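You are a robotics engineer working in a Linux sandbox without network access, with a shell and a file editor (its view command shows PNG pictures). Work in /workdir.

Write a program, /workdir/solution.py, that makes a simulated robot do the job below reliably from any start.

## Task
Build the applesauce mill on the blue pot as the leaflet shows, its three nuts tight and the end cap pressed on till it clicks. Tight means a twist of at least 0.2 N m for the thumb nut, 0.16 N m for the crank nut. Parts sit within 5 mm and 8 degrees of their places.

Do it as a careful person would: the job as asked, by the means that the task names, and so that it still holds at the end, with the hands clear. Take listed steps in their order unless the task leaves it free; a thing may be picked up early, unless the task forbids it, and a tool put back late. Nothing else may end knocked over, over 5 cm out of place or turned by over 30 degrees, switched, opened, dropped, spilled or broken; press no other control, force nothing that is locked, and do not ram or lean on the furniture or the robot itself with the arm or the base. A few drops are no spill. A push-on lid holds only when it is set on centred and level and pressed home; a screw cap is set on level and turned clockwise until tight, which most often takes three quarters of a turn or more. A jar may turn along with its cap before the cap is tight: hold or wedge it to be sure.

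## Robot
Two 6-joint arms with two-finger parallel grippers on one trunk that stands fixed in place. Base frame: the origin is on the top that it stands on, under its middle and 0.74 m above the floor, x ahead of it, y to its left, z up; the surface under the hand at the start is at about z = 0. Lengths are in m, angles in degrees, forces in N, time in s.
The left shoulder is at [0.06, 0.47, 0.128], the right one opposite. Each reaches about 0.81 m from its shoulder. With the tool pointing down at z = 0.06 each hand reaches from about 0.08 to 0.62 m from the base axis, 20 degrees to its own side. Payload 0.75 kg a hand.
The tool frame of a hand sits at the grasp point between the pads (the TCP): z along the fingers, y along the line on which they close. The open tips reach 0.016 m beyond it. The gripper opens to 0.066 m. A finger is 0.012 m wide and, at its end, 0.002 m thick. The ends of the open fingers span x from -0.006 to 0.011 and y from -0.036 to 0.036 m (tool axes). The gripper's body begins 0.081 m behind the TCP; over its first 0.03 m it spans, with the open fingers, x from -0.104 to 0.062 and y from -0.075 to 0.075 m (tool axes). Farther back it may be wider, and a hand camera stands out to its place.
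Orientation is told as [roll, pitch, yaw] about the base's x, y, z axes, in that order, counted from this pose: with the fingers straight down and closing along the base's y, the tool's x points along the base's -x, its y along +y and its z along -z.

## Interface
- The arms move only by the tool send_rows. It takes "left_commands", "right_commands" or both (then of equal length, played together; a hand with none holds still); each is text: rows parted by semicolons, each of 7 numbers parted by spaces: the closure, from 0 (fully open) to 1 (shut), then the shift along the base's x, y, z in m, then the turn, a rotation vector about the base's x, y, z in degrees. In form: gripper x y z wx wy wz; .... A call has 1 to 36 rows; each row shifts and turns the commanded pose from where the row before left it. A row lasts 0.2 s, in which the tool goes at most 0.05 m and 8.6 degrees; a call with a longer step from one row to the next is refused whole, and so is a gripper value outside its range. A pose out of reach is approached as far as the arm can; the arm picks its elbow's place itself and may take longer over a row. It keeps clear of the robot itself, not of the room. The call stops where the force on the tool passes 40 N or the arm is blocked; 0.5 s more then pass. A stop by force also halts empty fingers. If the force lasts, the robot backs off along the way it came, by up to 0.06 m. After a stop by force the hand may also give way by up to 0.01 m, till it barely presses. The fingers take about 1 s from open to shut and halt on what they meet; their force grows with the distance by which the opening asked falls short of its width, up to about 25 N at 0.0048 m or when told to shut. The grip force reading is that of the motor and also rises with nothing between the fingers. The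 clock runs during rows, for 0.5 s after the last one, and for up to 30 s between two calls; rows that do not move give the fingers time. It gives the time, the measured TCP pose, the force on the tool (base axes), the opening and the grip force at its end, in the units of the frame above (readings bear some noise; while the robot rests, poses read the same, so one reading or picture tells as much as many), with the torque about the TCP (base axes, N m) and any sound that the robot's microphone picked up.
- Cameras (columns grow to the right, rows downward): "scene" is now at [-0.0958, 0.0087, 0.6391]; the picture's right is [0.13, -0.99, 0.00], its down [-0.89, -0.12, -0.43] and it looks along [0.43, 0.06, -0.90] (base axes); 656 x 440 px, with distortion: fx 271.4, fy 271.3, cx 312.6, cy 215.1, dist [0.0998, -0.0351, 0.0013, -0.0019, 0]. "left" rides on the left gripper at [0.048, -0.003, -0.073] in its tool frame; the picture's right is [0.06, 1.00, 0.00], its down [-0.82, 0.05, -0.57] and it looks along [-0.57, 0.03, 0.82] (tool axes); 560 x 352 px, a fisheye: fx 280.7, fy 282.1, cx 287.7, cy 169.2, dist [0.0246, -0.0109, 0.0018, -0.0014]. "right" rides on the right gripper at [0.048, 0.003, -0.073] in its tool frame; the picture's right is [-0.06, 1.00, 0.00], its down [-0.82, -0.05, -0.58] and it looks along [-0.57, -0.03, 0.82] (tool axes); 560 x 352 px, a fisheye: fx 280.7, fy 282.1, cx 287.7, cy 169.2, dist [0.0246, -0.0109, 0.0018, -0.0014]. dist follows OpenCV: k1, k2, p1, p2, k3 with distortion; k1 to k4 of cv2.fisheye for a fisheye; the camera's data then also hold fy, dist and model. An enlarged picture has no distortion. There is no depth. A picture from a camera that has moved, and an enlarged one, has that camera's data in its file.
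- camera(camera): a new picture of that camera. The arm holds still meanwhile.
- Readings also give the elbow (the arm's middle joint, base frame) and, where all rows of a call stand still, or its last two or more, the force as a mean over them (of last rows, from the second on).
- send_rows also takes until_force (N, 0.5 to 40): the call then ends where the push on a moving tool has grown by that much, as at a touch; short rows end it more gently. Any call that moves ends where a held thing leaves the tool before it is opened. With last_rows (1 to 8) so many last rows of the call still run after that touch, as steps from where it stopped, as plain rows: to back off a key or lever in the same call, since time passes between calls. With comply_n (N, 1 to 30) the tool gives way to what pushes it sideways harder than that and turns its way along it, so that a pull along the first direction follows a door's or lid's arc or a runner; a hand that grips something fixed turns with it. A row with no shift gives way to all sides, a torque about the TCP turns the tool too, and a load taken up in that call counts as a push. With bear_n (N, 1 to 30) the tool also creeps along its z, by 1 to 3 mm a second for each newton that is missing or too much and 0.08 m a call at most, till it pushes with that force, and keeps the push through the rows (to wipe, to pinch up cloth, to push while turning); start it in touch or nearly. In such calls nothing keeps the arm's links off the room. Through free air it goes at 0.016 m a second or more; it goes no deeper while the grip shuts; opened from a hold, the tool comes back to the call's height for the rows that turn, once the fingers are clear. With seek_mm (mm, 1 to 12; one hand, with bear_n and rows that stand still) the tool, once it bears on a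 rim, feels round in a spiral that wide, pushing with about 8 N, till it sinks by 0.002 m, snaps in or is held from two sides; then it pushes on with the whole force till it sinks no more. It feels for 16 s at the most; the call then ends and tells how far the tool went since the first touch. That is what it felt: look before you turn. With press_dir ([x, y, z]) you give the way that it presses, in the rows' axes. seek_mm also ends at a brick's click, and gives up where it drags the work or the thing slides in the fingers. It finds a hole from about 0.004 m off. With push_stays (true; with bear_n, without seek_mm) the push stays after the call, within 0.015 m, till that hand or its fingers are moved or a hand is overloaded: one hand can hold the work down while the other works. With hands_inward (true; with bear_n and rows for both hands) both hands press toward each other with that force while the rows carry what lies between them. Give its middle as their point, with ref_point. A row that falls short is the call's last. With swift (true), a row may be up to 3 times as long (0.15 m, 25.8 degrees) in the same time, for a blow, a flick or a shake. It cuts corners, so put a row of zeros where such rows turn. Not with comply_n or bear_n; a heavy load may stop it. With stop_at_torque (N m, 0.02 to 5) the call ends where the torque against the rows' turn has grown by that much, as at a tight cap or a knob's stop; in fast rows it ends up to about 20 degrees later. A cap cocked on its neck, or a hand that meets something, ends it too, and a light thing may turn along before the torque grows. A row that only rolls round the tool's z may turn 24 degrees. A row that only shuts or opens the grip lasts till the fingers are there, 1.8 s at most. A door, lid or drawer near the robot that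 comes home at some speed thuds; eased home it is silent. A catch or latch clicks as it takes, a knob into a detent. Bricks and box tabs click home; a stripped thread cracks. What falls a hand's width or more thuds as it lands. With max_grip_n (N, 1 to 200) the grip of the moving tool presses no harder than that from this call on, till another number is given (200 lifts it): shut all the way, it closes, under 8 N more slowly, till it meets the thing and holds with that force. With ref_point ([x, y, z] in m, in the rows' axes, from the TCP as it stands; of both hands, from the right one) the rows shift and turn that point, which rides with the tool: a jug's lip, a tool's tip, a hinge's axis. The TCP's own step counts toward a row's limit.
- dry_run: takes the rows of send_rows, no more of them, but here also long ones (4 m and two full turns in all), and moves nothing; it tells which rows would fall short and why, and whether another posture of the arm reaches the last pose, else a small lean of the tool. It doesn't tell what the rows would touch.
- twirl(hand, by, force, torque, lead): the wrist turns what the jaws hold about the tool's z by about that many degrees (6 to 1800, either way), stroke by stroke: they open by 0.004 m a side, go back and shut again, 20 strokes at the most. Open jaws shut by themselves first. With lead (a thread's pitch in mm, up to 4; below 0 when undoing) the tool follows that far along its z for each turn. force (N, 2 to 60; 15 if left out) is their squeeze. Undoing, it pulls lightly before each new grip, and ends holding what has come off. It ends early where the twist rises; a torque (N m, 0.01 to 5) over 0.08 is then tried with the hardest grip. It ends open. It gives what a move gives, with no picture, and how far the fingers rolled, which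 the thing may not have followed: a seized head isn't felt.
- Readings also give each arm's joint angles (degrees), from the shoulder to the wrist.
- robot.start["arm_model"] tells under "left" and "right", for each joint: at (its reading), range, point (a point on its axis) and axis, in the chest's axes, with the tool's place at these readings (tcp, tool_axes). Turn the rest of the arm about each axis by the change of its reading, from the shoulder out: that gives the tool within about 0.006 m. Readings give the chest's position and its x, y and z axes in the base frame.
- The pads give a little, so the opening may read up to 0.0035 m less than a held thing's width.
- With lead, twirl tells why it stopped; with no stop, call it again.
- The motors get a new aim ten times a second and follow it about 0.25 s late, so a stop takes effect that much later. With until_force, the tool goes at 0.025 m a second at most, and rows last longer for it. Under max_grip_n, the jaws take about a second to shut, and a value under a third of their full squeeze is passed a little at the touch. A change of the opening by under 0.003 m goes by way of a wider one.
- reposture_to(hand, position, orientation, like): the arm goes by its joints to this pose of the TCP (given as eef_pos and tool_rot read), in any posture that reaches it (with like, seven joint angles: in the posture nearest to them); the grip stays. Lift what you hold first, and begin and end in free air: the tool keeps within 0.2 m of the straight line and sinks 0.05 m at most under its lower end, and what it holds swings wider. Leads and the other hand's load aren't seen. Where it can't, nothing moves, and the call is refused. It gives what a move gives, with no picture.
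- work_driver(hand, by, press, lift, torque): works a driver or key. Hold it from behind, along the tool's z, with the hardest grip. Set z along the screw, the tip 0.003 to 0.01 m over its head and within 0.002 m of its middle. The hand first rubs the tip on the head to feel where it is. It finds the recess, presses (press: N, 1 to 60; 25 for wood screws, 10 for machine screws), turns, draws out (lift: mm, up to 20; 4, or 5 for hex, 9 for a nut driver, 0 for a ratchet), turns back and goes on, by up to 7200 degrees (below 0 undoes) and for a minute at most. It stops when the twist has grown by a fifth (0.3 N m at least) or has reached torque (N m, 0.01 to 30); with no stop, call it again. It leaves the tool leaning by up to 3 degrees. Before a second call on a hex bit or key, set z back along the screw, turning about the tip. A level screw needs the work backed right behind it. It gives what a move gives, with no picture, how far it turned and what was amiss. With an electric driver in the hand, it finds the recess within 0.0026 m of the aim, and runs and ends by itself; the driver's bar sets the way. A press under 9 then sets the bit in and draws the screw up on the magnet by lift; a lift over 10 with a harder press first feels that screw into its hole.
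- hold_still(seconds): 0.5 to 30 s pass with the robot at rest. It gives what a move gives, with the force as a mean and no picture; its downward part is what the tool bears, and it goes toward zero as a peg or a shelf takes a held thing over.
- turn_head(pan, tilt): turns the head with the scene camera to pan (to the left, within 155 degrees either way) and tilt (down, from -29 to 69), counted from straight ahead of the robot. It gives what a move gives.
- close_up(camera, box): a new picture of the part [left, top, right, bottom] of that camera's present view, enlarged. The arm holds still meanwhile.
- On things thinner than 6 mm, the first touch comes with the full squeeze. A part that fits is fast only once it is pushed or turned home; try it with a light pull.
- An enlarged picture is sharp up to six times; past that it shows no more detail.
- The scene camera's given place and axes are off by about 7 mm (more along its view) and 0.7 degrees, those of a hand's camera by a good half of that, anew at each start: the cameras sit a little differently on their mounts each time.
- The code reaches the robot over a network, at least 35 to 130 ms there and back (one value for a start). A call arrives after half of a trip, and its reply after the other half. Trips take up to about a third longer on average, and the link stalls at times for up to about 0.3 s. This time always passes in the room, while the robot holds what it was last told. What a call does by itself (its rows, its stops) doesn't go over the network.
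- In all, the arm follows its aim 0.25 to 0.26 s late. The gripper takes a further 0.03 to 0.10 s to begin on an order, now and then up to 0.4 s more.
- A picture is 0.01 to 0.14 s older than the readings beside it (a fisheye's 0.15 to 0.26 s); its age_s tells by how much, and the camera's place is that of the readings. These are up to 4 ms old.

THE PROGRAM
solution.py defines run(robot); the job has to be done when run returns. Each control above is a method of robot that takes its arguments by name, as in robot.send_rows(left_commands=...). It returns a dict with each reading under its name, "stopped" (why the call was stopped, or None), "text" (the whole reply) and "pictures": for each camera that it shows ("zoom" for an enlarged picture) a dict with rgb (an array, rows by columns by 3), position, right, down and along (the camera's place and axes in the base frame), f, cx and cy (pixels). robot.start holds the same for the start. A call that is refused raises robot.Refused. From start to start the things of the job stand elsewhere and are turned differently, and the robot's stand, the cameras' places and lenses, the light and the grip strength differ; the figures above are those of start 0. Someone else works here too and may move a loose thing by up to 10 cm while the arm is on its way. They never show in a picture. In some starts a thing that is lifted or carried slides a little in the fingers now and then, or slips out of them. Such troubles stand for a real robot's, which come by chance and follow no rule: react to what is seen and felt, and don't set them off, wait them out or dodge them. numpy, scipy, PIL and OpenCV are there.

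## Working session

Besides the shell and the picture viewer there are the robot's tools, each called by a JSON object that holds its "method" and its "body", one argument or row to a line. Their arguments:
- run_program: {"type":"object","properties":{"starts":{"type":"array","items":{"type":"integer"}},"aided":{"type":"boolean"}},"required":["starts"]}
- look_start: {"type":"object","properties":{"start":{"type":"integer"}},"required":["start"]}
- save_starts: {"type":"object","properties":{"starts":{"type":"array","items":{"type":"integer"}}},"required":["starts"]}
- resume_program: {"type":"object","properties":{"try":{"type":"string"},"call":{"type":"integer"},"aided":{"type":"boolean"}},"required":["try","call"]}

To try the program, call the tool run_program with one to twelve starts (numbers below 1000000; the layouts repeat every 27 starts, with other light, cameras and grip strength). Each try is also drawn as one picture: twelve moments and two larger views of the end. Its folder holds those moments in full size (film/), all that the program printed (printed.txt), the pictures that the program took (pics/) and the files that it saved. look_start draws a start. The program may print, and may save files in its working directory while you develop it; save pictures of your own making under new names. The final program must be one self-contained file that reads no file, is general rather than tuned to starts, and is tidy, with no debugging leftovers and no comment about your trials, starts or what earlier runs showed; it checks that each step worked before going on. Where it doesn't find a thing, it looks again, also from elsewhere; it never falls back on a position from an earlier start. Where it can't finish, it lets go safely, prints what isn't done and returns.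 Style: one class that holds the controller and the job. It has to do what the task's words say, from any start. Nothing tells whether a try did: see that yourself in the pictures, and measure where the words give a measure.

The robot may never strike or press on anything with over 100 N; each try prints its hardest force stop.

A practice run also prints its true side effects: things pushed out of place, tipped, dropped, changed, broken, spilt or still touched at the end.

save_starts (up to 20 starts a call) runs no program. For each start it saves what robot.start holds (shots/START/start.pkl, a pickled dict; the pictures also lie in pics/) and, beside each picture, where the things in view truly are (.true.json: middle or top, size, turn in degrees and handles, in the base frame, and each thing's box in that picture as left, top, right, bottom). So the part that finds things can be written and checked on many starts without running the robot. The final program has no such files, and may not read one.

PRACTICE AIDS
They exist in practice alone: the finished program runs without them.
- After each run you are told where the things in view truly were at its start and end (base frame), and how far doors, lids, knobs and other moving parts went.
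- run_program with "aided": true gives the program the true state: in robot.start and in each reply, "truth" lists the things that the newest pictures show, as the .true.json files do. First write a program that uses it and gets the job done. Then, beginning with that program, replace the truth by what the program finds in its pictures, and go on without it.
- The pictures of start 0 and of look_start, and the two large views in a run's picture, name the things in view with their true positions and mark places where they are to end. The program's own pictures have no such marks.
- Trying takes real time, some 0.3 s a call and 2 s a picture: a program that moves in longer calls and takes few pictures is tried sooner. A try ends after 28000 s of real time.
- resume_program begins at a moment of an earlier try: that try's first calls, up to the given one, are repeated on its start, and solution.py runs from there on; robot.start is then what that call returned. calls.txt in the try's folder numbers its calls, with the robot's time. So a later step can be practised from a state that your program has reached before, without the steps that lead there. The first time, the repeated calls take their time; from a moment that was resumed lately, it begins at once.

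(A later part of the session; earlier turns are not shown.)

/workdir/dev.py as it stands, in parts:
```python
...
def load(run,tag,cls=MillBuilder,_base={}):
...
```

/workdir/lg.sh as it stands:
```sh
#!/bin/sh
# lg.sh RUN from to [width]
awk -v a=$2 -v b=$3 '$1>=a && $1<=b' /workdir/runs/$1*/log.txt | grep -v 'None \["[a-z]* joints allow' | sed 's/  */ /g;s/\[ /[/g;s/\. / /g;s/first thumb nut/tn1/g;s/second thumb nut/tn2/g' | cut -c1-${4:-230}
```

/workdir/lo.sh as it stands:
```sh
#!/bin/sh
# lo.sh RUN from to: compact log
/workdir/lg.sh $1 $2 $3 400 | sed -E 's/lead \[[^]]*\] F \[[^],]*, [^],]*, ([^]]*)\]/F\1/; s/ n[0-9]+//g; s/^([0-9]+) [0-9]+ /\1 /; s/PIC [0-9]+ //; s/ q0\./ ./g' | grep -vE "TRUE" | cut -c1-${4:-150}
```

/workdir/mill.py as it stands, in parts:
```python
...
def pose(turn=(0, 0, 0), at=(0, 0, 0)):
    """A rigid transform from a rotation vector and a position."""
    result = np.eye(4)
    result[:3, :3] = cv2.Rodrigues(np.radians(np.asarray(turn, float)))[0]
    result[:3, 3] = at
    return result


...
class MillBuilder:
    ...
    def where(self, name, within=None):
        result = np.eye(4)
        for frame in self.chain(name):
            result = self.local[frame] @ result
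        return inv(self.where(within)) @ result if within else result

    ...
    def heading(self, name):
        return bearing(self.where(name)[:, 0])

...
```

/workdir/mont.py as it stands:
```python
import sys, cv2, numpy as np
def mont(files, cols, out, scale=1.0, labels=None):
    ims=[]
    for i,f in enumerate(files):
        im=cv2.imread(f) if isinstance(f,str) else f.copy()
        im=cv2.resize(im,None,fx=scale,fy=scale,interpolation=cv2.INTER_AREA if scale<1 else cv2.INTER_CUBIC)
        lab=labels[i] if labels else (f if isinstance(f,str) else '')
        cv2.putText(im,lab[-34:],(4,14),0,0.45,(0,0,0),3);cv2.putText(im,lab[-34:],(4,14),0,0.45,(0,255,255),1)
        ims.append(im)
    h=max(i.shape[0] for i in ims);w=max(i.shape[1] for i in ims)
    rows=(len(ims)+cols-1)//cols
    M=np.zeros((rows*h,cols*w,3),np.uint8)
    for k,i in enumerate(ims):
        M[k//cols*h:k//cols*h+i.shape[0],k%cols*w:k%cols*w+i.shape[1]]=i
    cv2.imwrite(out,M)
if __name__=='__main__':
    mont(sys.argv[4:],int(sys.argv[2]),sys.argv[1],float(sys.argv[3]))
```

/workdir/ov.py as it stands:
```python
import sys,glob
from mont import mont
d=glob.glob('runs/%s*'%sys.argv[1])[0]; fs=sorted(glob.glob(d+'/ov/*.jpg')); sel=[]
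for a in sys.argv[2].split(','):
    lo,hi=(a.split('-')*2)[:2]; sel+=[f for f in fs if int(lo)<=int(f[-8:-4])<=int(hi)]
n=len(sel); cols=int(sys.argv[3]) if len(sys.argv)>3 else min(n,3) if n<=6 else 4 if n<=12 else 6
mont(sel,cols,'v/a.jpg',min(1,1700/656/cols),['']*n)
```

View /workdir/v/a.jpg

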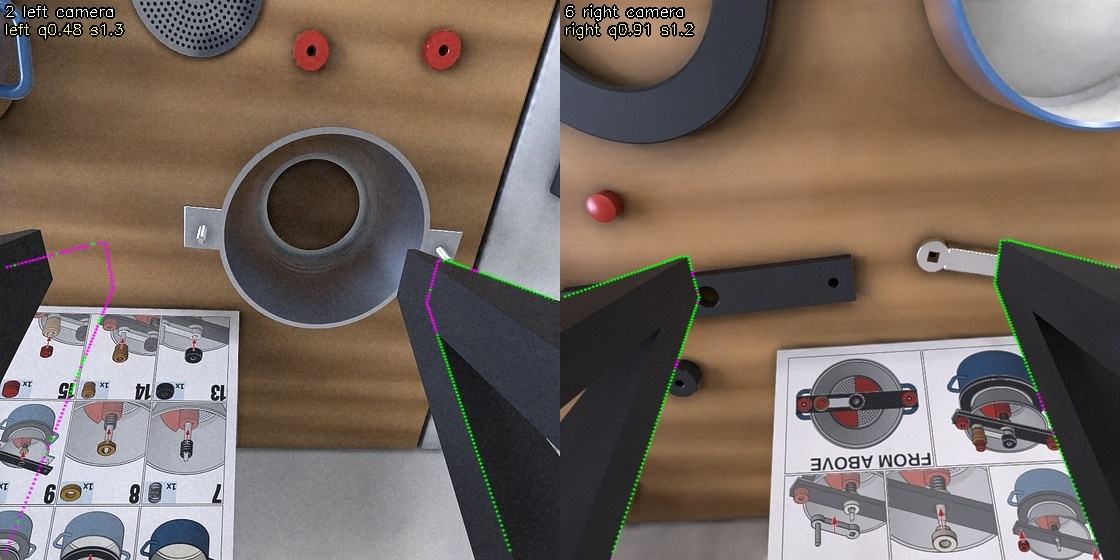

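```bash
cd /workdir && grep -n "PICK grip" runs/032_start190/log.txt; ./lo.sh 032_start190 960 1045 170 | grep -v "^[0-9]* off" | head -90
```

```text
1180:966 1394 PICK grip right tilt 0
1197:984 1436 PICK grip left tilt 0
960 mv l 1 err [-0.2 0.6 -1 ] F-3.3 op 0.0417
962 roll -148 to -151 T -0.07 lead [-0.1 0 -0 0.2 -0.1 -0.4] 0.0269
965 mv l 4 err [0 -0.8 -1 ] F-6.1 op 0.0417
966 REFIND crank [-0 0 -0.] 1.6s
966 left bar .80 s0.7; bowl .84 s1.6; paddle .86 s3.9; bush q1.00 s1.7; crank nut .60 s2.6; tn1 .51 s0.6; crank .44 s1.7
966 SAVE before grip wall 1965
966 PICK grip right tilt 0
967 mv l 20 err [0 -0.3 -2 ] F1.4 op 0.0417
969 mv r 28 err [2.9 -0.5 0.3] F5.4 op 0.0655
970 right grip* .78 s1.4
971 mv r 4 err [-1.6 -1.3 -0.1] F4.3 op 0.0406
972 right grip .71 s1.9
973 mv r 1 err [-0.5 -0.7 -1.1] F4.4 op 0.0406
974 mv r 2 err [-0.4 -0.9 0.2] F5.0 op 0.0406
975 mv r 1 err [-0.3 -0.2 -0.6] F4.9 op 0.0406
977 mv r 4 err [-0.3 0.5 -2.8] F-7.1 op 0.0257
978 right grip .64 s1.4
978 HELD grip [-1.79 -0.03 -1.3 0.06 0.05 -0.06] 0.0257
979 mv r 21 err [0.3 1 2.3] F4.2 op 0.0257
980 right grip .67 s0.5
981 mv r 5 err [-0.1 -1.3 -0.9] F4.0 op 0.0257
982 mv r 2 err [0.2 -0.8 2.4] F8.2 op 0.0257
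984 mv r 5 err [-0.6 -2.3 -4.6] F-5.9 op 0.041
984 PICK grip left tilt 0
985 mv r 27 err [1.6 2.6 0.7] F3.9 op 0.041
987 mv l 30 err [-0.6 0.5 1.9] F4.2 op 0.0659
988 left cap .78 s0.5; grip .80 s2.7
989 mv l 4 err [0 0.2 -0.7] F4.3 op 0.041
990 left grip .72 s0.6
991 mv l 1 err [0.6 -0.3 -0.8] F3.3 op 0.041
992 mv l 2 err [0.5 0.7 -1.7] F4.6 op 0.041
994 mv l 4 err [-0.2 -0.3 -5.3] F-6.0 op 0.0257
995 left grip .68 s0.5
995 HELD grip [-1.02 0.02 -0.39 0.07 -0.26 0.14] 0.0257
995 SAVE held grip wall 2020
996 mv l 16 err [1.2 -0.5 -0.5] F5.0 op 0.0257 off [-1.7 -11.1 66.9 0.3 -0.2 0.1]
997 REFIND crank [0 -0 0.] 0.9s
997 left bar .74 s0.9; bowl .92 s0.4; crank! .25 s1.0; tn1 .86 s2.7; pot .76 s2.9; grip .74 s0.5
998 mv l 2 err [-1.5 1.4 3.3] F4.1 op 0.0257 off [4.1 -10 58.2 -0.3 -0.3 0 ]
999 REFIND crank [0 0 -0.] 1.3s
999 scene bar! .35 s0.7; bowl .68 s1.0; crank! .20 s0.8; crank nut .62 s0.9; tn1 .70 s1.5; grip .67 s0.9
1000 REFIND crank [0 -0 -0.] 1.5s
1000 left bar .89 s1.5; bowl .93 s1.0; paddle .88 s1.9; crank! .15 s0.6; bush .76 s1.5; tn1 .69 s0.5; pot .64 s2.7; grip .78 s0.4
1000 LINE grip 41
1001 mv l 2 err [-0.3 -0.5 0.7] F7.5 op 0.025 off [-0.3 -1 51.5 -0.4 -0 -0.3]
1002 mv l 1 err [0.3 1 2.2] F14.5 op 0.025 off [-0 0.2 50.4 -0.2 -0 -0.2]
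1003 mv l 1 err [0.4 2 -0.4] F11.9 op 0.025 off [0.5 2.1 46.2 0.1 -0.2 0.2]
1004 mv l 1 err [1.1 1.7 0.7] F13.5 op 0.025 off [1.1 1.4 45.8 -0 -0.3 0.2]
1005 mv l 1 err [-0.1 0.4 -0.5] F13.6 op 0.025 off [0.1 0.5 43.1 -0 -0.3 0 ]
1006 mv l 2 err [-1.4 0.8 -2.8] F8.2 op 0.0246 off [-1.3 1.7 35.5 0.3 0.4 0.3]
1007 mv l 2 err [-2.5 -1 -5 ] F6.1 op 0.0246 off [-2.3 0.7 23.1 0.6 0.9 0 ]
1008 mv l 2 err [-3.6 -1.2 -6 ] F4.3 op 0.0222 off [-3.1 0.6 7.5 0.4 0.7 0.1]
1009 mv l 3 err [-4.8 -1.8 -1.4] F4.6 op 0.0222 off [-4.7 -1.5 -4 -0 0.5 -0.3]
1010 REFIND crank [0 -0 0.] 1.1s
1010 left bar .72 s1.0; bowl .82 s1.3; paddle .77 s2.6; crank! .23 s3.3; bush .54 s4.4; crank nut .65 s3.9; tn1 .77 s1.2; pot .72 s2.7; grip! .11 s1.2
1012 mv l 5 err [-3.2 -2 -6 ] F-5.1 op 0.0413 off [-10.1 4.9 -7.5 -3.4 -1.1 3.1]
1013 REFIND crank [0 -0 0.] 1.9s
1013 left bar .66 s0.7; bowl .80 s0.6; paddle .45 s1.9; crank! .19 s1.3; bush .52 s2.4; crank nut! .21 s1.9; tn1 .69 s1.7; pot .75 s2.4; grip! .13 s1.0
1014 mv l 18 err [0.7 -0.8 -0.8] F4.0 op 0.0413 off [-10.4 5.6 -8.6 -4.5 -1.4 3.2]
1016 REFIND crank [0 0 0.] 2.0s
1016 scene bar .89 s1.9; bowl .77 s1.6; paddle .64 s3.1; crank! .24 s0.9; bush! .11 s1.0; crank nut! .11 s2.0; tn1 .78 s2.5; pot! .89 s7.3; grip! .19 s1.6
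1016 SAVE before cap wall 2102
1016 PICK cap left tilt 0
1017 mv l 30 err [-0.5 1.1 -0.3] F1.3 op 0.0659
1018 left cap .80 s0.8
1019 mv l 4 err [-0 2.3 -2.5] F3.0 op 0.032
1020 left cap .81 s0.9
1021 mv l 2 err [0.5 0.2 -1.4] F4.6 op 0.032
1023 mv l 4 err [0.9 1 -8 ] F-5.4 op 0.0172
1024 left cap .78 s0.9
1024 HELD cap [-1.4 0.08 -2.58 -0.05 -0.77 0.21] 0.0172
1024 SAVE held cap wall 2116
1025 mv l 17 err [1.8 0.6 -0.1] F5.1 op 0.0172 off [11.9 -6.5 41.7 0.4 -0 0.2]
1026 REFIND crank [-0 0 -27.] 0.8s
1026 left bar .73 s1.2; bowl .91 s1.7; paddle .53 s2.7; crank! .76 s6.1; grip! .30 s2.4; bush .67 s2.7; crank nut! .29 s4.6; tn1 .74 s2.6; cap* .70 s3.3
1027 mv l 6 err [-0.6 0.6 1.9] F-5.9 op 0.0172 off [-6.9 21.7 26.5 -0.7 -0.3 -0.1]
1028 scene bar! .19 s0.3; bowl .53 s0.2; crank! .40 s5.1; grip! .26 s2.1; crank nut! .11 s1.7; tn1 .75 s2.5; cap .51 s4.4
1029 left bar .50 s1.5; bowl! .63 s7.3; tn1! .14 s0.9; pot .79 s4.7; cap* .64 s0.9
1029 LINE cap 9
1030 mv l 3 err [0.3 0.1 -0.7] F-7.9 op 0.0172 off [0.6 -0 18.3 -0.4 -0.2 -0.2]
1031 mv l 1 err [0.2 -0.5 -0.5] F0.2 op 0.0172 off [0.3 -0.4 15.6 0.2 -0 0.1]
1032 mv l 1 err [0.1 -0.4 1.1] F3.6 op 0.0172 off [-0.3 -0.5 15.1 0.1 0.3 0.1]
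1033 mv l 2 err [0.2 -0.5 -5.7] F5.9 op 0.0172 off [1.4 -0.1 4.7 0.5 0.6 0.4]
1034 mv l 2 err [-0.7 -0.2 -6.3] F4.0 op 0.0172 off [0.8 0.3 -8.5 0.6 0.6 0.4]
1035 REFIND bar [0 0 9.] 0.6s
1035 left bar .66 s2.6; bowl .78 s1.0; paddle .58 s1.7; crank! .39 s1.4; grip! .30 s1.9; tn1 .56 s1.6; pot .88 s0.8; cap .59 s0.3
1036 TEXT send_rows None ['heard: thud']
1037 mv l 6 err [17.7 -20.1 -14.4] F-6.4 op 0.032 off [-1.3 -2.4 -8.3 0.9 0.6 0.4]
1038 REFIND bar [0 -0 -0.] 0.8s
1038 REFIND crank [0 0 18.] 1.1s
```

```bash
cd /workdir && ./lo.sh 032_start190 935 966 170 | grep -v "^[0-9]* off" | tail -22; python3 ov.py 032_start190 950-1016 5
```

```text
947 left bar .84 s2.0; bowl .92 s1.5; paddle .67 s2.8; crank .68 s3.5; bush .69 s2.6; tn2 .79 s1.3; crank nut* .65 s1.5
948 mv l 20 err [2.9 0.9 0.2] F4.1 op 0.0417
951 mv r 6 err [1.2 1.5 -4.2] F-3.0 op 0.0398
951 DONE tight crank nut
951 SAVE revolve crank wall 1906
951 REVOLVE crank -55 91
952 mv r 17 err [1.5 1.7 1.1] F4.3 op 0.0398
954 mv l 20 err [0.8 1.2 2.4] F-6.5 op 0.0417
955 REFIND crank [0 0 0.] 1.8s
955 left bar .92 s0.6; bowl .81 s0.6; paddle .57 s5.8; crank! .12 s1.4; bush! .33 s1.9; crank nut .69 s3.8
956 mv l 3 err [-1.7 0.5 -0.8] F5.2 op 0.0417
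957 mv l 2 err [-0.9 0.8 -0.8] F4.1 op 0.0417
958 REFIND crank [0 0 -0.] 1.8s
958 left bar .88 s1.6; bowl .69 s1.0; paddle! .34 s4.1; crank! .33 s1.8; bush .86 s2.1; tn2 .69 s1.2; crank nut .67 s2.2
959 mv l 1 err [-0.1 0.9 -2.2] F4.2 op 0.0417
960 mv l 1 err [-0.2 0.6 -1 ] F-3.3 op 0.0417
962 roll -148 to -151 T -0.07 lead [-0.1 0 -0 0.2 -0.1 -0.4] 0.0269
965 mv l 4 err [0 -0.8 -1 ] F-6.1 op 0.0417
966 REFIND crank [-0 0 -0.] 1.6s
966 left bar .80 s0.7; bowl .84 s1.6; paddle .86 s3.9; bush q1.00 s1.7; crank nut .60 s2.6; tn1 .51 s0.6; crank .44 s1.7
966 SAVE before grip wall 1965
966 PICK grip right tilt 0
```

View /workdir/v/a.jpg

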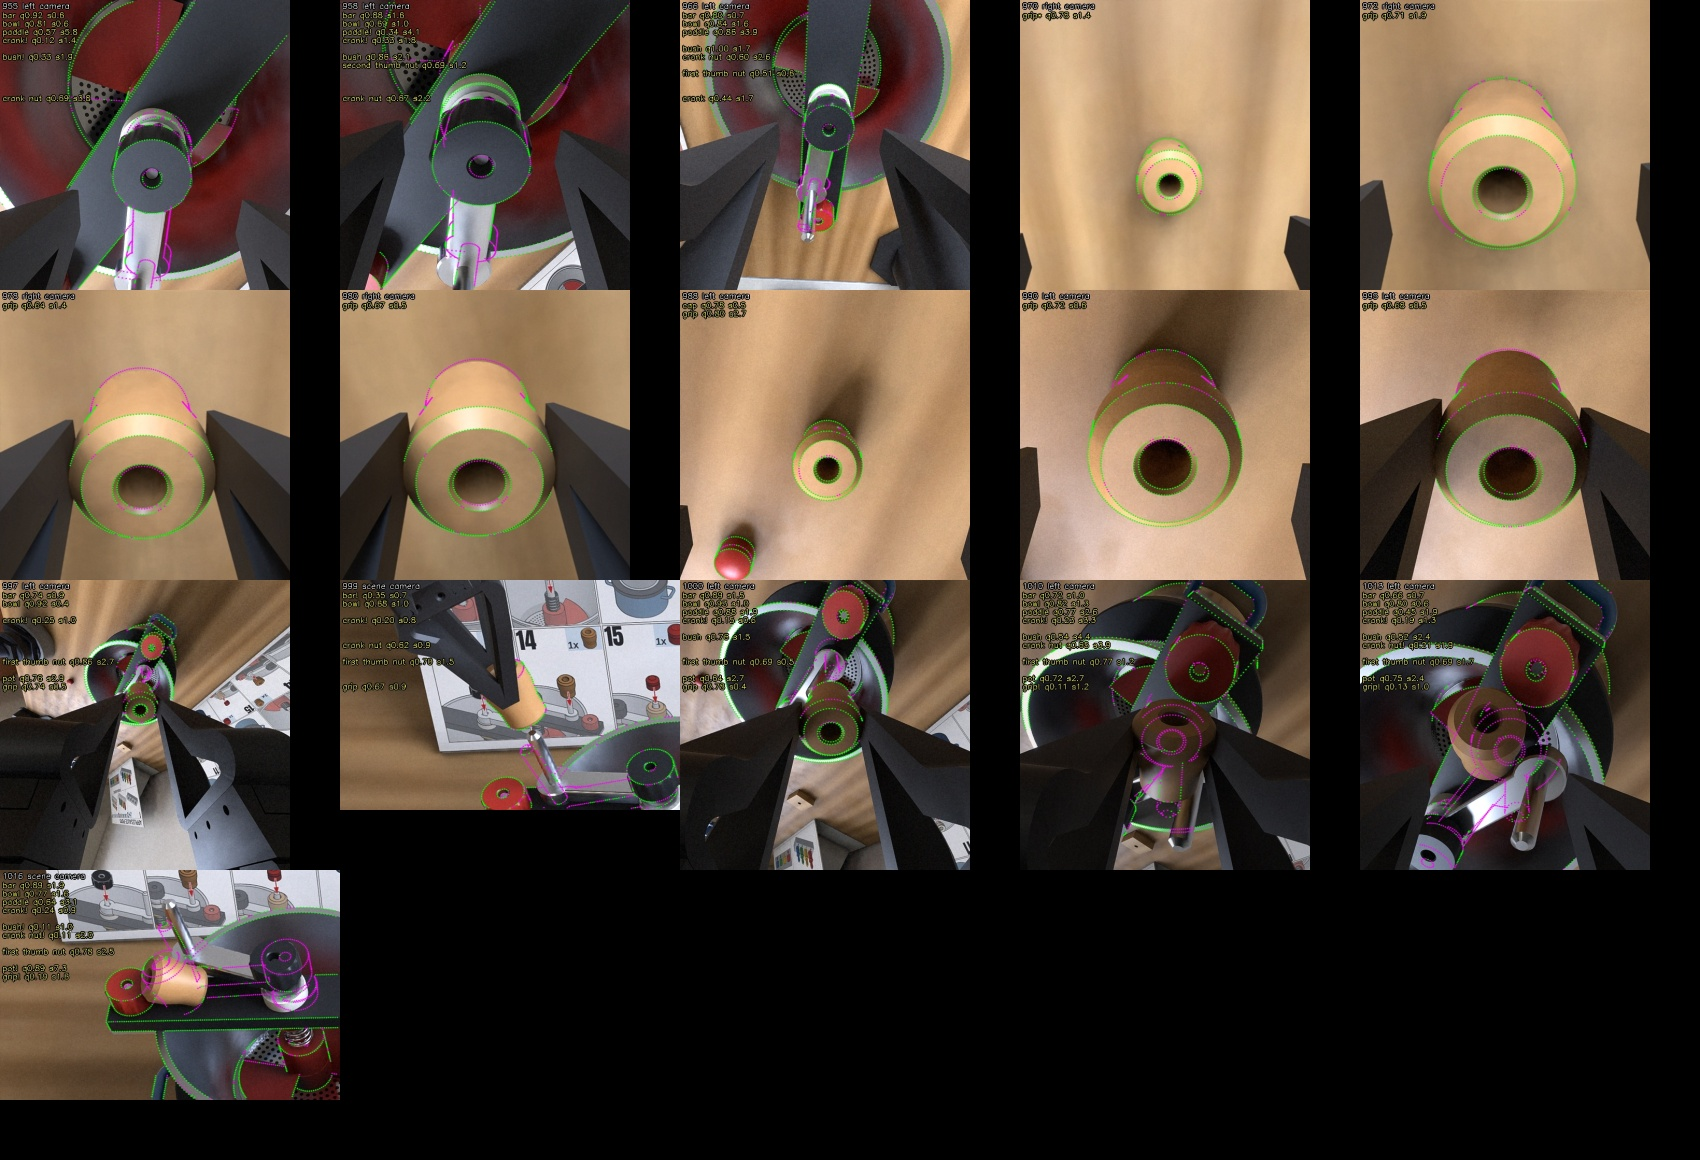

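```bash
cd /workdir && cat > an4.py <<'E'
import glob,re,sys,collections
from mill import MillBuilder as M
def fits(l): return {n.strip('!* '):(float(q),float(s),int(k),'!' not in n) for n,q,s,k in re.findall(r'(?:left |right|scene|;) ([a-z !*]+?) q([\d.]+) s([\d.]+) n(\d+)',l)}
S=collections.defaultdict(list)
f=lambda x:'-' if x is None else '%d%s'%(x[0]*100,'' if x[3] else '!')
for d in sorted(sum([glob.glob('runs/%s*/log.txt'%r) for r in sys.argv[2:]],[])):
    L=[l for l in open(d) if l[0].isdigit()]; name=None; pics=[]
    for l in L:
        w=l.split()
        if w[2]=='SAVE' and w[3]=='held': name=l.split('held ')[1].split(' wall')[0]; pics=[]; first=True
        elif name and w[2]=='PIC': pics.append((w[4],fits(l)))
        elif name and w[2]=='LINE':
            if first: S[name,'base'].append('/'.join(f(p.get(M.PARTS[name].base)) for c,p in pics[:3]))
            first=False; pics=[]
        elif name and w[2] in('SAVE','TRUE','MISHAP'):
            S[name,'end'].append('/'.join(f(p.get(name)) for c,p in pics[:3])); name=None
for n in M.PARTS: print(n,' '.join(S[n,sys.argv[1]]))
E
python3 an4.py base 027 028 031 032; echo;  python3 an4.py end 027 028 031 032
```

```text
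collar 94/77/- 93/67/- 84/86/84 92/77/- 84/74/88 94/79/- 92/76/79 94/68/- 84/80/80 96/76/- 91/68/- 81/83/- 81/85/89 89/75/- 88/66/- 76/76/- 86/79/89 95/76/- 90/84/91 86/83/- 91/73/93 89/73/59 98/72/- 91/74/- 95/81/- 93/71/84 93/85/83
bowl 91/85/87 88/85/79 85/80/85 90/90/85 85/77/87 94/78/87 88/87/88 93/86/90 88/90/90 82/87/86 92!/75/85! 95/88/92 90/90/87 88/86/83 89/71/82 94/80/88 93/91/89 88/88/87 90/77/88 86/87/82 89/78/87 89/93/83 86/80/84 87/79/86 91/85/88 90/82/87 92/89/86
sieve 76/78/95 74/76/91 76/76/98 77/78/97 73/78/85 73/77/83 75/79/90 80/77/98 72/74/82 75/81/97 77/74/99 75/74/77 80/91/96 79/73/98 75/78/96 63/74/85 78/81/98 79/82/97 75/77/99 78/78/98 74/76/98 72/77/93 70/78/91 78/77/93 75/76/88 74/69/87 77/75/96
spindle 69/81/88 78/81/94 68/81/69 65/59/79 66/77/94 74/80/80 72/61/81 64/83/74 62/73/72 77/70/92 57/75/55 66/79/80 61/78/77 82/81/- 70/82/84 66/67/79 53/74/74 70/82/80 68/71/81 82/84/- 64/79/84 71/76/82! 70/67/76 81/68/87 64/78/75
paddle 41!/69/59 55/60/54 47/73/53 42/54/55 39!/72/43 51/74/55 49/55/50 45/69/45 60/73/48 42/57/46 48/-/45 42!/67/56 48/66/41! 41!/73/49 52/75/63 49/73/66 37!/74/46 50/65/47 30!/56/46 62/83/64 42/62/57 44/64/39! 43/65/40! 41!/60/53 63/66/59
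spring 61/76/77 63/70/63 41!/72/59 57/73/71 48/75/60 47/77/72 61/65/71 56/72/66 52/75/70 56/73/76 61/69/74 52/76/70 60/79/62 40!/69/46 64/74/50 63/72/68 59/72/62 61/74/74 47/70/56 56/71/64 65/82/72 44/73/73 66/72/59 51/74/67 62/75/73
washer 62/67/62 59/59/60 56/66/66 46/66/67 47/70/60 53/56/61 52/68/59 54/68/61 56/56!/13! 62/62/56 50/73/68 47/22!/48 44/66/49 50/69/59 56/65/60 55/64/69 59/70/61 47/54/56 54/69/59 48/71/62 46/76/57 60/66/61 56/65/64 60/57!/28!
bar 72/84/78 60/78/85 64/85/76 61/82/83 74/86/83 76/84/82 80/84/87 69/85/78 75/90/96 61/81/76 72/77/77 73/86/81 64/77/75 68/82/77 54/87/70 63/78/91 69/82/91 59/84/70 55/86/94 78/84/95 67/79/93
first thumb nut 93/83/84 89/81/81 85/83/76 88/86/86 88/79/83 94/85/86 89/80/82 89/83/76 89/85/69 88/75/82 88/81/83 91/66/87 87/80/88 92/77/84 92/87/83
second thumb nut 84/65/83 90/69/92 86/73/84 87/65/73 90/77/84 86/67/81 92/70/89 84/71/81 88/78/83 90/71/82 92/82/83 90/64/91 85/62/90 91/72/86
bush 56/68/79 66/62/70 48/65/62 56/60/55 72/71/74 55/75/73 67/57/76 53/66/60 56/57/72 66/63/69 54/57/65 61/72/72 65/70/72 65/62/67
crank 57/61/62 44/-/45 44/70/53 52/63/57 59/61/76 41!/-/42! 52/55/57 40!/62/48 59/56/55 53/-/37! 49/70/51 56/56/59 49/65/46 45/-/57
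crank nut 65/61/78 55/51/62 61/62/79 69/51/84 60/52/76 71/55/79 57/-/73 52/68/55 67/41!/70 65/56/71 66/55/76 59/68/77 73/54/53 68/48/86
grip 81/74/92 74/79/83 37!/21!/68 76/76/85 69/81/79 25!/20!/15! 80/69/93 63/81/87 48/24!/43 82/75/89 71/81/78 78/81/87 72/83/84 75/76/81
cap 61/82/79 56/63/80 60/78/77 71/76/73 63/48/52 76!/40!/- 73/52/56 50/56/57 54/64/41! 71/67/59 54/70/57 77/63/87 75/70/62 65/66/78

collar 83/85/78 79/85/76 82/85/79 81/85/81 82/86/69 81/87/77 77/85/76 79/86/76 70/79/84 81/85/80 77/83/77 76/82/94 82/86/83 76/82/78 80/84/69 80/85/76 79/83/82 84/85/80 79/84/77 79/86/84 79/86/74 80/85/91 75/79/77 82/83/75 80/85/83 83/86/79 80/74/80 80/84/79
bowl 81/82/82 75/80/85 77/85/81 85/90/87 89/89/80 80/84/83 79/88/85 82/83/79 84/85/85 75/85/78 78/84/82 83/88/87 84/86/80 77/82/83 77/82/79 81/86/84 85/88/85 80/81/76 72/81/82 73/79/82 82/84/78 75/82/86 80/85/83 75/83/77 76/83/85 79/83/77 79/86/80
sieve 78/85/82 76/83/73 80/83/79 81/79/76   78/83/80 81/79/81 76/82/73 77/78/82 78/76/76 78/83/73 81/81/79 77/83/75 81/84/76 26!/23!/18!  69/72/82 84/88/82 83/83/75 80/91/79 86/83/81 70/72/76 77/82/80 81/86/80 79/81/76 81/79/73 77/82/80 81/82/76
spindle 62/66/69 62/60/60 61/70/65 56/53/68 61/67/75 56/60/73 60/74/56 59/59/64 50/56/75 57/62/61 54/61/64 50/65/71 61/54/63 69/56/72 61/62/69 64/60/68 51/51/72 62/68/68 64/56/60 64/65/73 56/60/70 66/67/68 61/64/69 56/67/56 56/66/70
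paddle 75/81/77 78/82/70 72/72/82 72/77/76 69/75/75 73/76/77 74/81/69 65/75/76 71/75/75 76/81/78 76/81/78 76/77/75 83/78/66 69/72/77 79/81/82 83/80/72 74/77/81 75/80/74 69/77/69 85/87/78 74/78/67 72/77/73 72/79/80 73/75/81 85/79/77
spring 72/71/81 77/77/83 71/79/81 75/69/82 76/77/47! 72/80/85 74/72/74 67/76/85 72/82/86 59/76/79 73/78/86 79/79/86 72/71/70 76/74/82 63/72/87 65/70/87 61/75/79 80/74/66 73/66/74 67/80/77 79/77/86 74/74/87 75/81/79 66/80/80 64/77/81
washer 84/86/83 83/84/80 85/88/81 84/81/86 83/87/84 86/87/79 83/82/81 83/89/85 76/74/84 87/87/85 84/83/87 78/76/82 86/80/75 87/82/87 84/87/84 81/75/78 89/85/84 84/79/82 88/83/84 84/82/84 84/85/83 88/85/83 84/87/82 78/83/81
bar 84/89/89 83/83/86 85/87/86 81/83/83 43 46 41! 63 49 48 82/86/82 87/85/83 86/86/83 86/87/82 78/78/80 81/86/85 84/86/85 81/83/88 84/87/87 83/84/83 83/85/86
first thumb nut 72/63 75/68 69/67 69/70 70/67 72/62 69/67 74/61 70/64 73/61 70/66 67/67 72/69 76/57 73/70
second thumb nut 76/68 73/70 75/63 72/62 80/69 74/65 77/67 75/67 72/67 75/71 71/67 70/65 74/69 69/68
bush 91/90/89 90/88/88 86/92/90 89/90/88 87/89/88 91/95/89 93/90/89 84/86/87 88/91/86 88/91/90 88/89/88 84/93/87 90/85/90 91/87/89
crank 66/83/81 83/76/84 77/76/81 76/84/78 77/82/81 78/80/78 84/89/81 78/76/80 76/82/79 84/83/74 84/79/72 76/80/72 74/83/85 77/84/84
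crank nut 68/65 74/66 68/62 71/61 68/67 68/66 75/65 63/56 66/64 69/63 64/61 68/67 64/57 74/63
grip 77/84/79 73/80/88 80/78/84 70/82/70 80/82/73 11!/13!/19! 77/82/85 70/74/74 76/78/79 71/84/81 79/76/78 81/79/77 74/78/76 72/84/89
cap 75/78 73/81 67/75 64/74 80/81 59/53 75/81 64/72 60/81 75/84 68/87 87/89 66/73 78/84
```

```bash
cd /workdir && cat > t_a.py <<'E'
from dev import *
import glob
def d(m):
    F=pose((0,0,m.heading('crank')-m.heading('bar'))); out=[]
    for n in ('spindle','crank'):
        T=inv(F)@m.where(n,'bar'); out.append('%s %5.1f %5.1f (%4.1f %4.1f %4.1f)'%(n[0],*np.degrees(T[:2,2]),*T[:3,3]*1e3))
    return ' '.join(out)+' h%4.0f'%m.heading('crank')
for r in sorted(glob.glob('runs/032*')):
    run=r[5:]
    if not glob.glob(r+'/st/before_cap.pkl'): continue
    n=load(run,'held_grip').n
    ps=sorted(int(p[-8:-4]) for p in glob.glob(r+'/st/p[0-9]*.pkl')); ps=[p for p in ps if p>n]
    print(run[-3:],d(load(run,'held_crank_nut'))[:56+8],'|',d(load(run,'held_grip'))[31:],'|',d(load(run,ps[2])))
E
OMP_NUM_THREADS=1 python3 t_a.py
```

```text
189 s   0.0   0.6 (-1.1 -0.2 -70.0) c  10.2   0.3 (-1.0  0.8 19.0) h |  c   2.9  -0.1 ( 1.5 -0.6 19.9) h  88 | s   1.5  -0.6 (-1.3  0.3 -69.1) c   3.2  -0.3 ( 1.1 -0.7 20.1) h  88
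190 s   0.4   0.3 (-0.8 -1.2 -70.0) c   8.7   1.1 (-0.3 -0.7 19.0) h |  c  15.4  -8.1 ( 0.7 -0.2 19.8) h  88 | s   1.1  -0.7 (-1.0  0.6 -69.2) c  15.4  -8.1 ( 0.7 -0.2 19.9) h  88
191 s   1.8   0.7 (-1.4 -1.6 -70.0) c  11.2   0.7 ( 1.4 -0.5 19.0) h |  c   3.1  -0.6 ( 2.1 -1.5 20.7) h 180 | s  -0.5   0.1 ( 3.2 -1.0 -70.1) c   3.4  -0.5 ( 1.8 -1.4 19.5) h 180
194 s   0.4  -0.4 (-0.5  0.5 -70.0) c  11.3  -0.8 ( 0.0 -0.2 19.0) h |  c   2.9  -1.0 ( 1.3 -1.2 20.1) h  93 | s   1.7  -1.1 (-1.4  0.5 -68.8) c   3.6  -1.0 ( 1.2 -1.3 20.0) h  93
195 s   1.0   1.0 (-0.5 -2.0 -70.0) c  10.5   0.5 ( 1.0 -0.4 19.0) h |  c   9.0   0.7 ( 2.5  0.1 19.8) h  69 | s   2.4  -0.3 (-1.9  1.0 -68.9) c   9.8   0.9 ( 2.0  0.1 20.1) h  70
199 s   0.4   0.3 (-0.1 -0.1 -70.0) c   9.5   0.2 ( 0.5  0.4 19.0) h |  c   1.8  -0.6 ( 2.6  0.3 19.8) h-179 | s   2.1   0.6 (-1.5 -0.6 -69.1) c   4.1   0.4 ( 2.0  0.3 20.1) h-178
200 s  -0.1   0.1 (-0.9 -0.2 -70.0) c  10.1  -1.5 (-1.0 -0.1 19.0) h |  c   2.6   0.1 ( 0.5 -0.7 20.7) h  88 | s   0.8   0.1 (-0.5 -1.3 -68.8) c   2.7   0.1 ( 1.2 -0.8 20.6) h  88
203 s   0.6   0.0 (-0.9 -1.0 -70.0) c   8.7  -0.3 ( 0.1 -1.0 19.0) h |  c   3.0   1.7 ( 1.0  0.7 20.2) h  90 | s   1.2   0.9 (-0.8 -0.6 -68.8) c   2.9   1.3 ( 1.4  0.8 19.9) h  90
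207 s  -0.2  -0.1 ( 1.8  0.0 -70.0) c   9.4   0.5 ( 1.5 -0.1 19.0) h |  c   3.2  -0.1 ( 1.5 -0.8 20.0) h  90 | s   2.1   0.0 (-1.8 -0.8 -68.6) c   3.7   0.1 ( 1.5 -0.9 20.3) h  90
215 s  -0.2   0.7 (-0.3  0.8 -70.0) c  11.0   0.6 (-0.6  1.8 19.0) h |  c   4.1  -0.4 ( 2.3 -1.3 20.5) h-161 | s   1.9   0.0 (-1.4 -1.0 -68.6) c   3.9   0.0 ( 1.6 -1.3 20.4) h-161
```

```bash
cd /workdir && ./lg.sh 032_start203 1096 1119 210 | grep -v "^[0-9]* [0-9]* off" | grep -v TRUE; ./lg.sh 032_start207 1020 1031 210 | grep -v "^[0-9]* [0-9]* off" | grep -vE "TRUE [^c]"
```

```text
1096 1554 PIC 1096 left bar q0.82 s1.4 n56; bowl q0.96 s1.7 n170; paddle q0.91 s4.4 n21; crank q0.87 s3.5 n44; grip q0.83 s1.2 n72; tn1 q0.66 s2.0 n55; pot q0.78 s2.1 n26; cap q0.65 s0.3 n131
1096 1554 LINE cap 9
1097 1556 mv l 4 err [-1.6 0.3 2.2] lead [0.2 1 -0.4 -0.1 0.1 0.1] F [-12.8, 13.3, -8.3] op 0.0172 off [0.8 1.2 21.2 -0.2 0.3 -0.1]
1098 1557 mv l 1 err [0.4 -0.2 -1.9] lead [0.1 0.6 0.4 -0.1 -0.1 0.1] F [1.3, -2.3, 3.7] op 0.0172 off [-0.2 -0.3 14.1 0.1 -0.4 0 ]
1099 1558 mv l 1 err [1.1 -0.4 -2.8] lead [-0.2 -1 0.4 0.1 -0.2 0 ] F [14.9, -14.5, 9.4] op 0.0172 off [-0.7 -0.8 11.2 0.1 -0.3 0 ]
1100 1559 mv l 1 err [0.7 0 -1.3] lead [-0.2 -1 0.4 0.1 -0.1 -0 ] F [14.4, -14.5, 9.0] op 0.0172 off [-0.2 -0.6 11.2 0.1 -0.2 0.1]
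1101 1560 mv l 2 err [-0.3 1.4 4.6] lead [-0.2 -0.8 0.9 0.1 -0.7 0.2] F [13.2, -12.3, 10.2] op 0.0172 off [1 -0.4 10.8 -0.1 0.2 0.1]
1102 1562 mv l 2 err [-0.5 1.7 6.4] lead [-0.2 0.2 0.7 -0.2 -0.5 0.1] F [9.5, -8.2, 10.6] op 0.0172 off [1.2 -0.4 10.3 -0.2 0.5 0 ]
1103 1562 PIC 1103 left bar q0.86 s0.5 n92; bowl q0.85 s1.6 n182; paddle q0.96 s2.2 n56; grip q0.88 s2.0 n53; tn1 q0.66 s1.6 n127; cap q0.71 s0.5 n146
1104 1563 mv l 2 err [-0.9 -0.4 2.3] lead [-0.1 1.6 -0.9 0.1 0.7 -0.2] F [-12.0, 12.6, -7.7] op 0.0172 off [-0.8 1.2 21 -1.3 1.6 -0.9]
1104 1563 LINE cap 10.8
1105 1564 mv l 1 err [0.7 0.1 2.2] lead [0.1 1 -0.4 -0.1 0.1 -0.1] F [-5.9, 6.8, -3.9] op 0.0172 off [-0.6 -0.6 22.9 -0.1 0.8 -0.2]
1106 1565 mv l 1 err [-0.9 0.7 -0.6] lead [-0.2 1 0.2 0.1 -0.1 0.1] F [3.8, -3.1, 4.7] op 0.0172 off [1.1 0.4 17.3 0 -0.4 0.4]
1107 1566 mv l 1 err [-0.9 -0.7 -3.6] lead [-0 0.3 -0.2 0.1 0.1 0.1] F [6.6, -6.6, 5.8] op 0.0172 off [0.1 1 12.2 0.1 -0.4 -0.1]
1108 1567 mv l 1 err [0.5 -0.3 1.4] lead [0.1 -0.8 0.2 0.1 -0.2 -0.1] F [-3.9, 4.0, -7.0] op 0.0172 off [-0.6 -0.2 15.6 0 0.1 -0.2]
1109 1568 mv l 1 err [0.4 -0.3 0.3] lead [0.1 -1 0.4 0.1 -0.2 0 ] F [12.6, -13.1, 7.2] op 0.0172 off [-0.5 -0.2 13.6 -0 -0.1 0.1]
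1110 1570 mv l 2 err [-0.6 0.9 2.6] lead [-0 -0.4 -0.1 0.1 0.2 0.3] F [14.1, -13.2, 12.0] op 0.0172 off [0.8 0.2 11.1 -0.2 0.5 0.2]
1111 1571 mv l 2 err [-0.4 2.1 4.6] lead [-0.2 1.8 0.1 -0.1 -0.1 0.2] F [6.8, -3.2, 19.6] op 0.0172 off [1.7 -0.7 8.8 -0.4 0.4 0.2]
1112 1572 TEXT send_rows None ['heard: snap']
1112 1572 mv l 3 err [-1 2.9 5.5] lead [-0.2 1.8 0.2 -0.4 -0.5 -0.1] F [7.5, -3.5, 21.4] op 0.0168 off [2.6 -0.5 5.5 -0.2 0.2 -0.1]
1113 1573 mv l 2 err [-1.2 3.7 7.4] lead [-0.3 2 0.2 -0.3 -0.6 -0.4] F [7.9, -3.6, 22.8] op 0.0172 off [3.3 -0.7 4.6 -0.2 0.3 -0.2]
1114 1573 PIC 1114 left bar q0.88 s0.5 n85; bowl q0.85 s1.5 n174; paddle q0.90 s1.5 n55; grip q0.87 s1.0 n53; tn1 q0.62 s1.8 n131; cap* q0.87 s1.5 n126
1115 1575 TEXT send_rows None ['heard: pop']
1116 1577 TEXT send_rows None ['heard: snap']
1116 1577 mv l 5 err [11.1 -13 -4.9] lead [0.2 1 -0.4 -0.1 0.2 0.1] F [-13.2, 13.0, -9.1] op 0.032 off [0.5 0.1 0.6 -1.5 1.3 -0.6]
1117 1577 PIC 1117 left bar q0.85 s0.6 n182; bowl q0.87 s0.6 n223; paddle q0.94 s5.5 n88; crank q0.72 s1.7 n67; grip! q0.17 s0.5 n180; tn1 q0.61 s1.2 n149; cap q0.89 s4.0 n92
1117 1577 SAVE press wall 2192
1117 1577 DONE click
1117 1577 SAVE revolve crank wall 2192
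1117 1577 REVOLVE crank 92 92
1118 1583 mv l 18 err [-1.9 -1.4 -2.8] lead [0.2 -0.3 -0.4 0.1 -0.1 0.1] F [6.6, 3.3, 5.7] op 0.032
1020 1520 mv l 2 err [-1.6 1.5 -4.3] lead [0 -0.8 -0.4 0.1 -0 -0 ] F [8.5, -8.8, 5.1] op 0.0165 off [1.3 2.3 14.8 0.7 -0.1 0 ]
1021 1521 mv l 1 err [-0 1.1 -0.7] lead [-0.2 -0.7 -0.4 -0.1 -0 -0.1] F [6.0, -3.8, 1.4] op 0.0165 off [1.2 0.3 15.3 -0 -0.2 -0.1]
1022 1522 mv l 1 err [-0.2 -0.2 -0.3] lead [-0 -0.1 -0.3 -0.1 0.1 -0.1] F [4.1, -3.4, 3.7] op 0.0165 off [-0.2 0 13.6 -0.2 -0.1 -0.1]
1023 1524 mv l 2 err [-0.9 -0.3 0.1] lead [0.3 0.5 0.3 -0.1 -0.1 0.2] F [1.0, -2.2, 4.1] op 0.0165 off [-0.5 0.8 8.7 -0 0 0 ]
1024 1525 mv l 2 err [-0.3 0.5 -0.7] lead [0.1 0.8 0.3 0.1 -0.2 0 ] F [1.6, -2.6, 6.5] op 0.0165 off [0.5 0.5 1.1 0.2 0 0 ]
1025 1526 TEXT send_rows None ['heard: snap']
1025 1526 mv l 1 err [-0.1 1.5 1 ] lead [-0.3 0.9 0.5 0 -0.5 -0.2] F [5.5, -2.0, 16.5] op 0.0165 off [1.4 0.5 -1.9 0.1 -0.1 0 ]
1026 1526 PIC 1026 left bar q0.92 s0.7 n202; bowl q0.81 s2.9 n178; paddle q0.81 s1.1 n91; crank q0.74 s3.1 n37; grip q0.50 s3.8 n109; tn1 q0.58 s1.3 n123; cap q0.66 s0.5 n114
1027 1527 TEXT send_rows None ['heard: pop']
1028 1530 TEXT send_rows None ['heard: snap']
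1028 1530 mv l 5 err [-0.7 0.7 -0.9] lead [0.1 0.8 -0.4 -0.1 0.2 0.1] F [-8.0, 6.8, -6.4] op 0.0323 off [1.5 -1.7 1.7 5.7 -2 1.3]
1029 1530 REFIND crank [0 0 -0.] 1.0s
1029 1530 PIC 1029 left bar q0.92 s0.8 n309; bowl q0.87 s1.1 n205; paddle q0.65 s1.9 n106; crank! q0.08 s1.6 n101; grip! q0.10 s0.7 n151; bush q0.59 s3.2 n22; tn1 q0.63 s0.4 n145; cap* q0.73 s1.9 n206
1029 1530 TRUE collar [0.349, 0.162, 0.083] yaw -24.0 tilt 0 [0.074, 0.092] | est [349.7 164.6 73.5] yaw 61.4 tilt 0.2
1029 1530 TRUE crank [0.35, 0.196, 0.195] yaw 91.0 tilt 4 [0.167, 0.223] | est [351.9 164.9 172.4] yaw 88.3 tilt 8.7
1029 1530 TRUE crank nut [0.351, 0.165, 0.19] yaw 104.0 tilt 3 [0.182, 0.198] | est [352 165.3 182.3] yaw -139.7 tilt 2.2
1029 1530 TRUE cap [0.349, 0.228, 0.217] yaw -26.0 tilt 4 [0.208, 0.226] | est [349.1 229.6 210.3] yaw 75.0 tilt 8.7
1029 1530 SAVE press wall 2121
1029 1530 DONE click
1029 1530 TRUE collar [0.349, 0.162, 0.083] yaw -24.0 tilt 0 [0.074, 0.092] | est [349.7 164.6 73.5] yaw 61.4 tilt 0.2
1029 1530 TRUE crank [0.35, 0.196, 0.195] yaw 91.0 tilt 4 [0.167, 0.223] | est [351.9 164.9 172.4] yaw 88.3 tilt 8.7
1029 1530 TRUE crank nut [0.351, 0.165, 0.19] yaw 104.0 tilt 3 [0.182, 0.198] | est [352 165.3 182.3] yaw -139.7 tilt 2.2
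1029 1530 TRUE cap [0.349, 0.228, 0.217] yaw -26.0 tilt 4 [0.208, 0.226] | est [349.1 229.6 210.3] yaw 75.0 tilt 8.7
1029 1530 SAVE revolve crank wall 2121
1029 1530 REVOLVE crank 88 90
1030 1536 mv l 16 err [0.6 -0.1 -1 ] lead [0.2 -0.6 0.3 -0.1 0.2 0.1] F [6.6, 3.3, 4.6] op 0.0323
```

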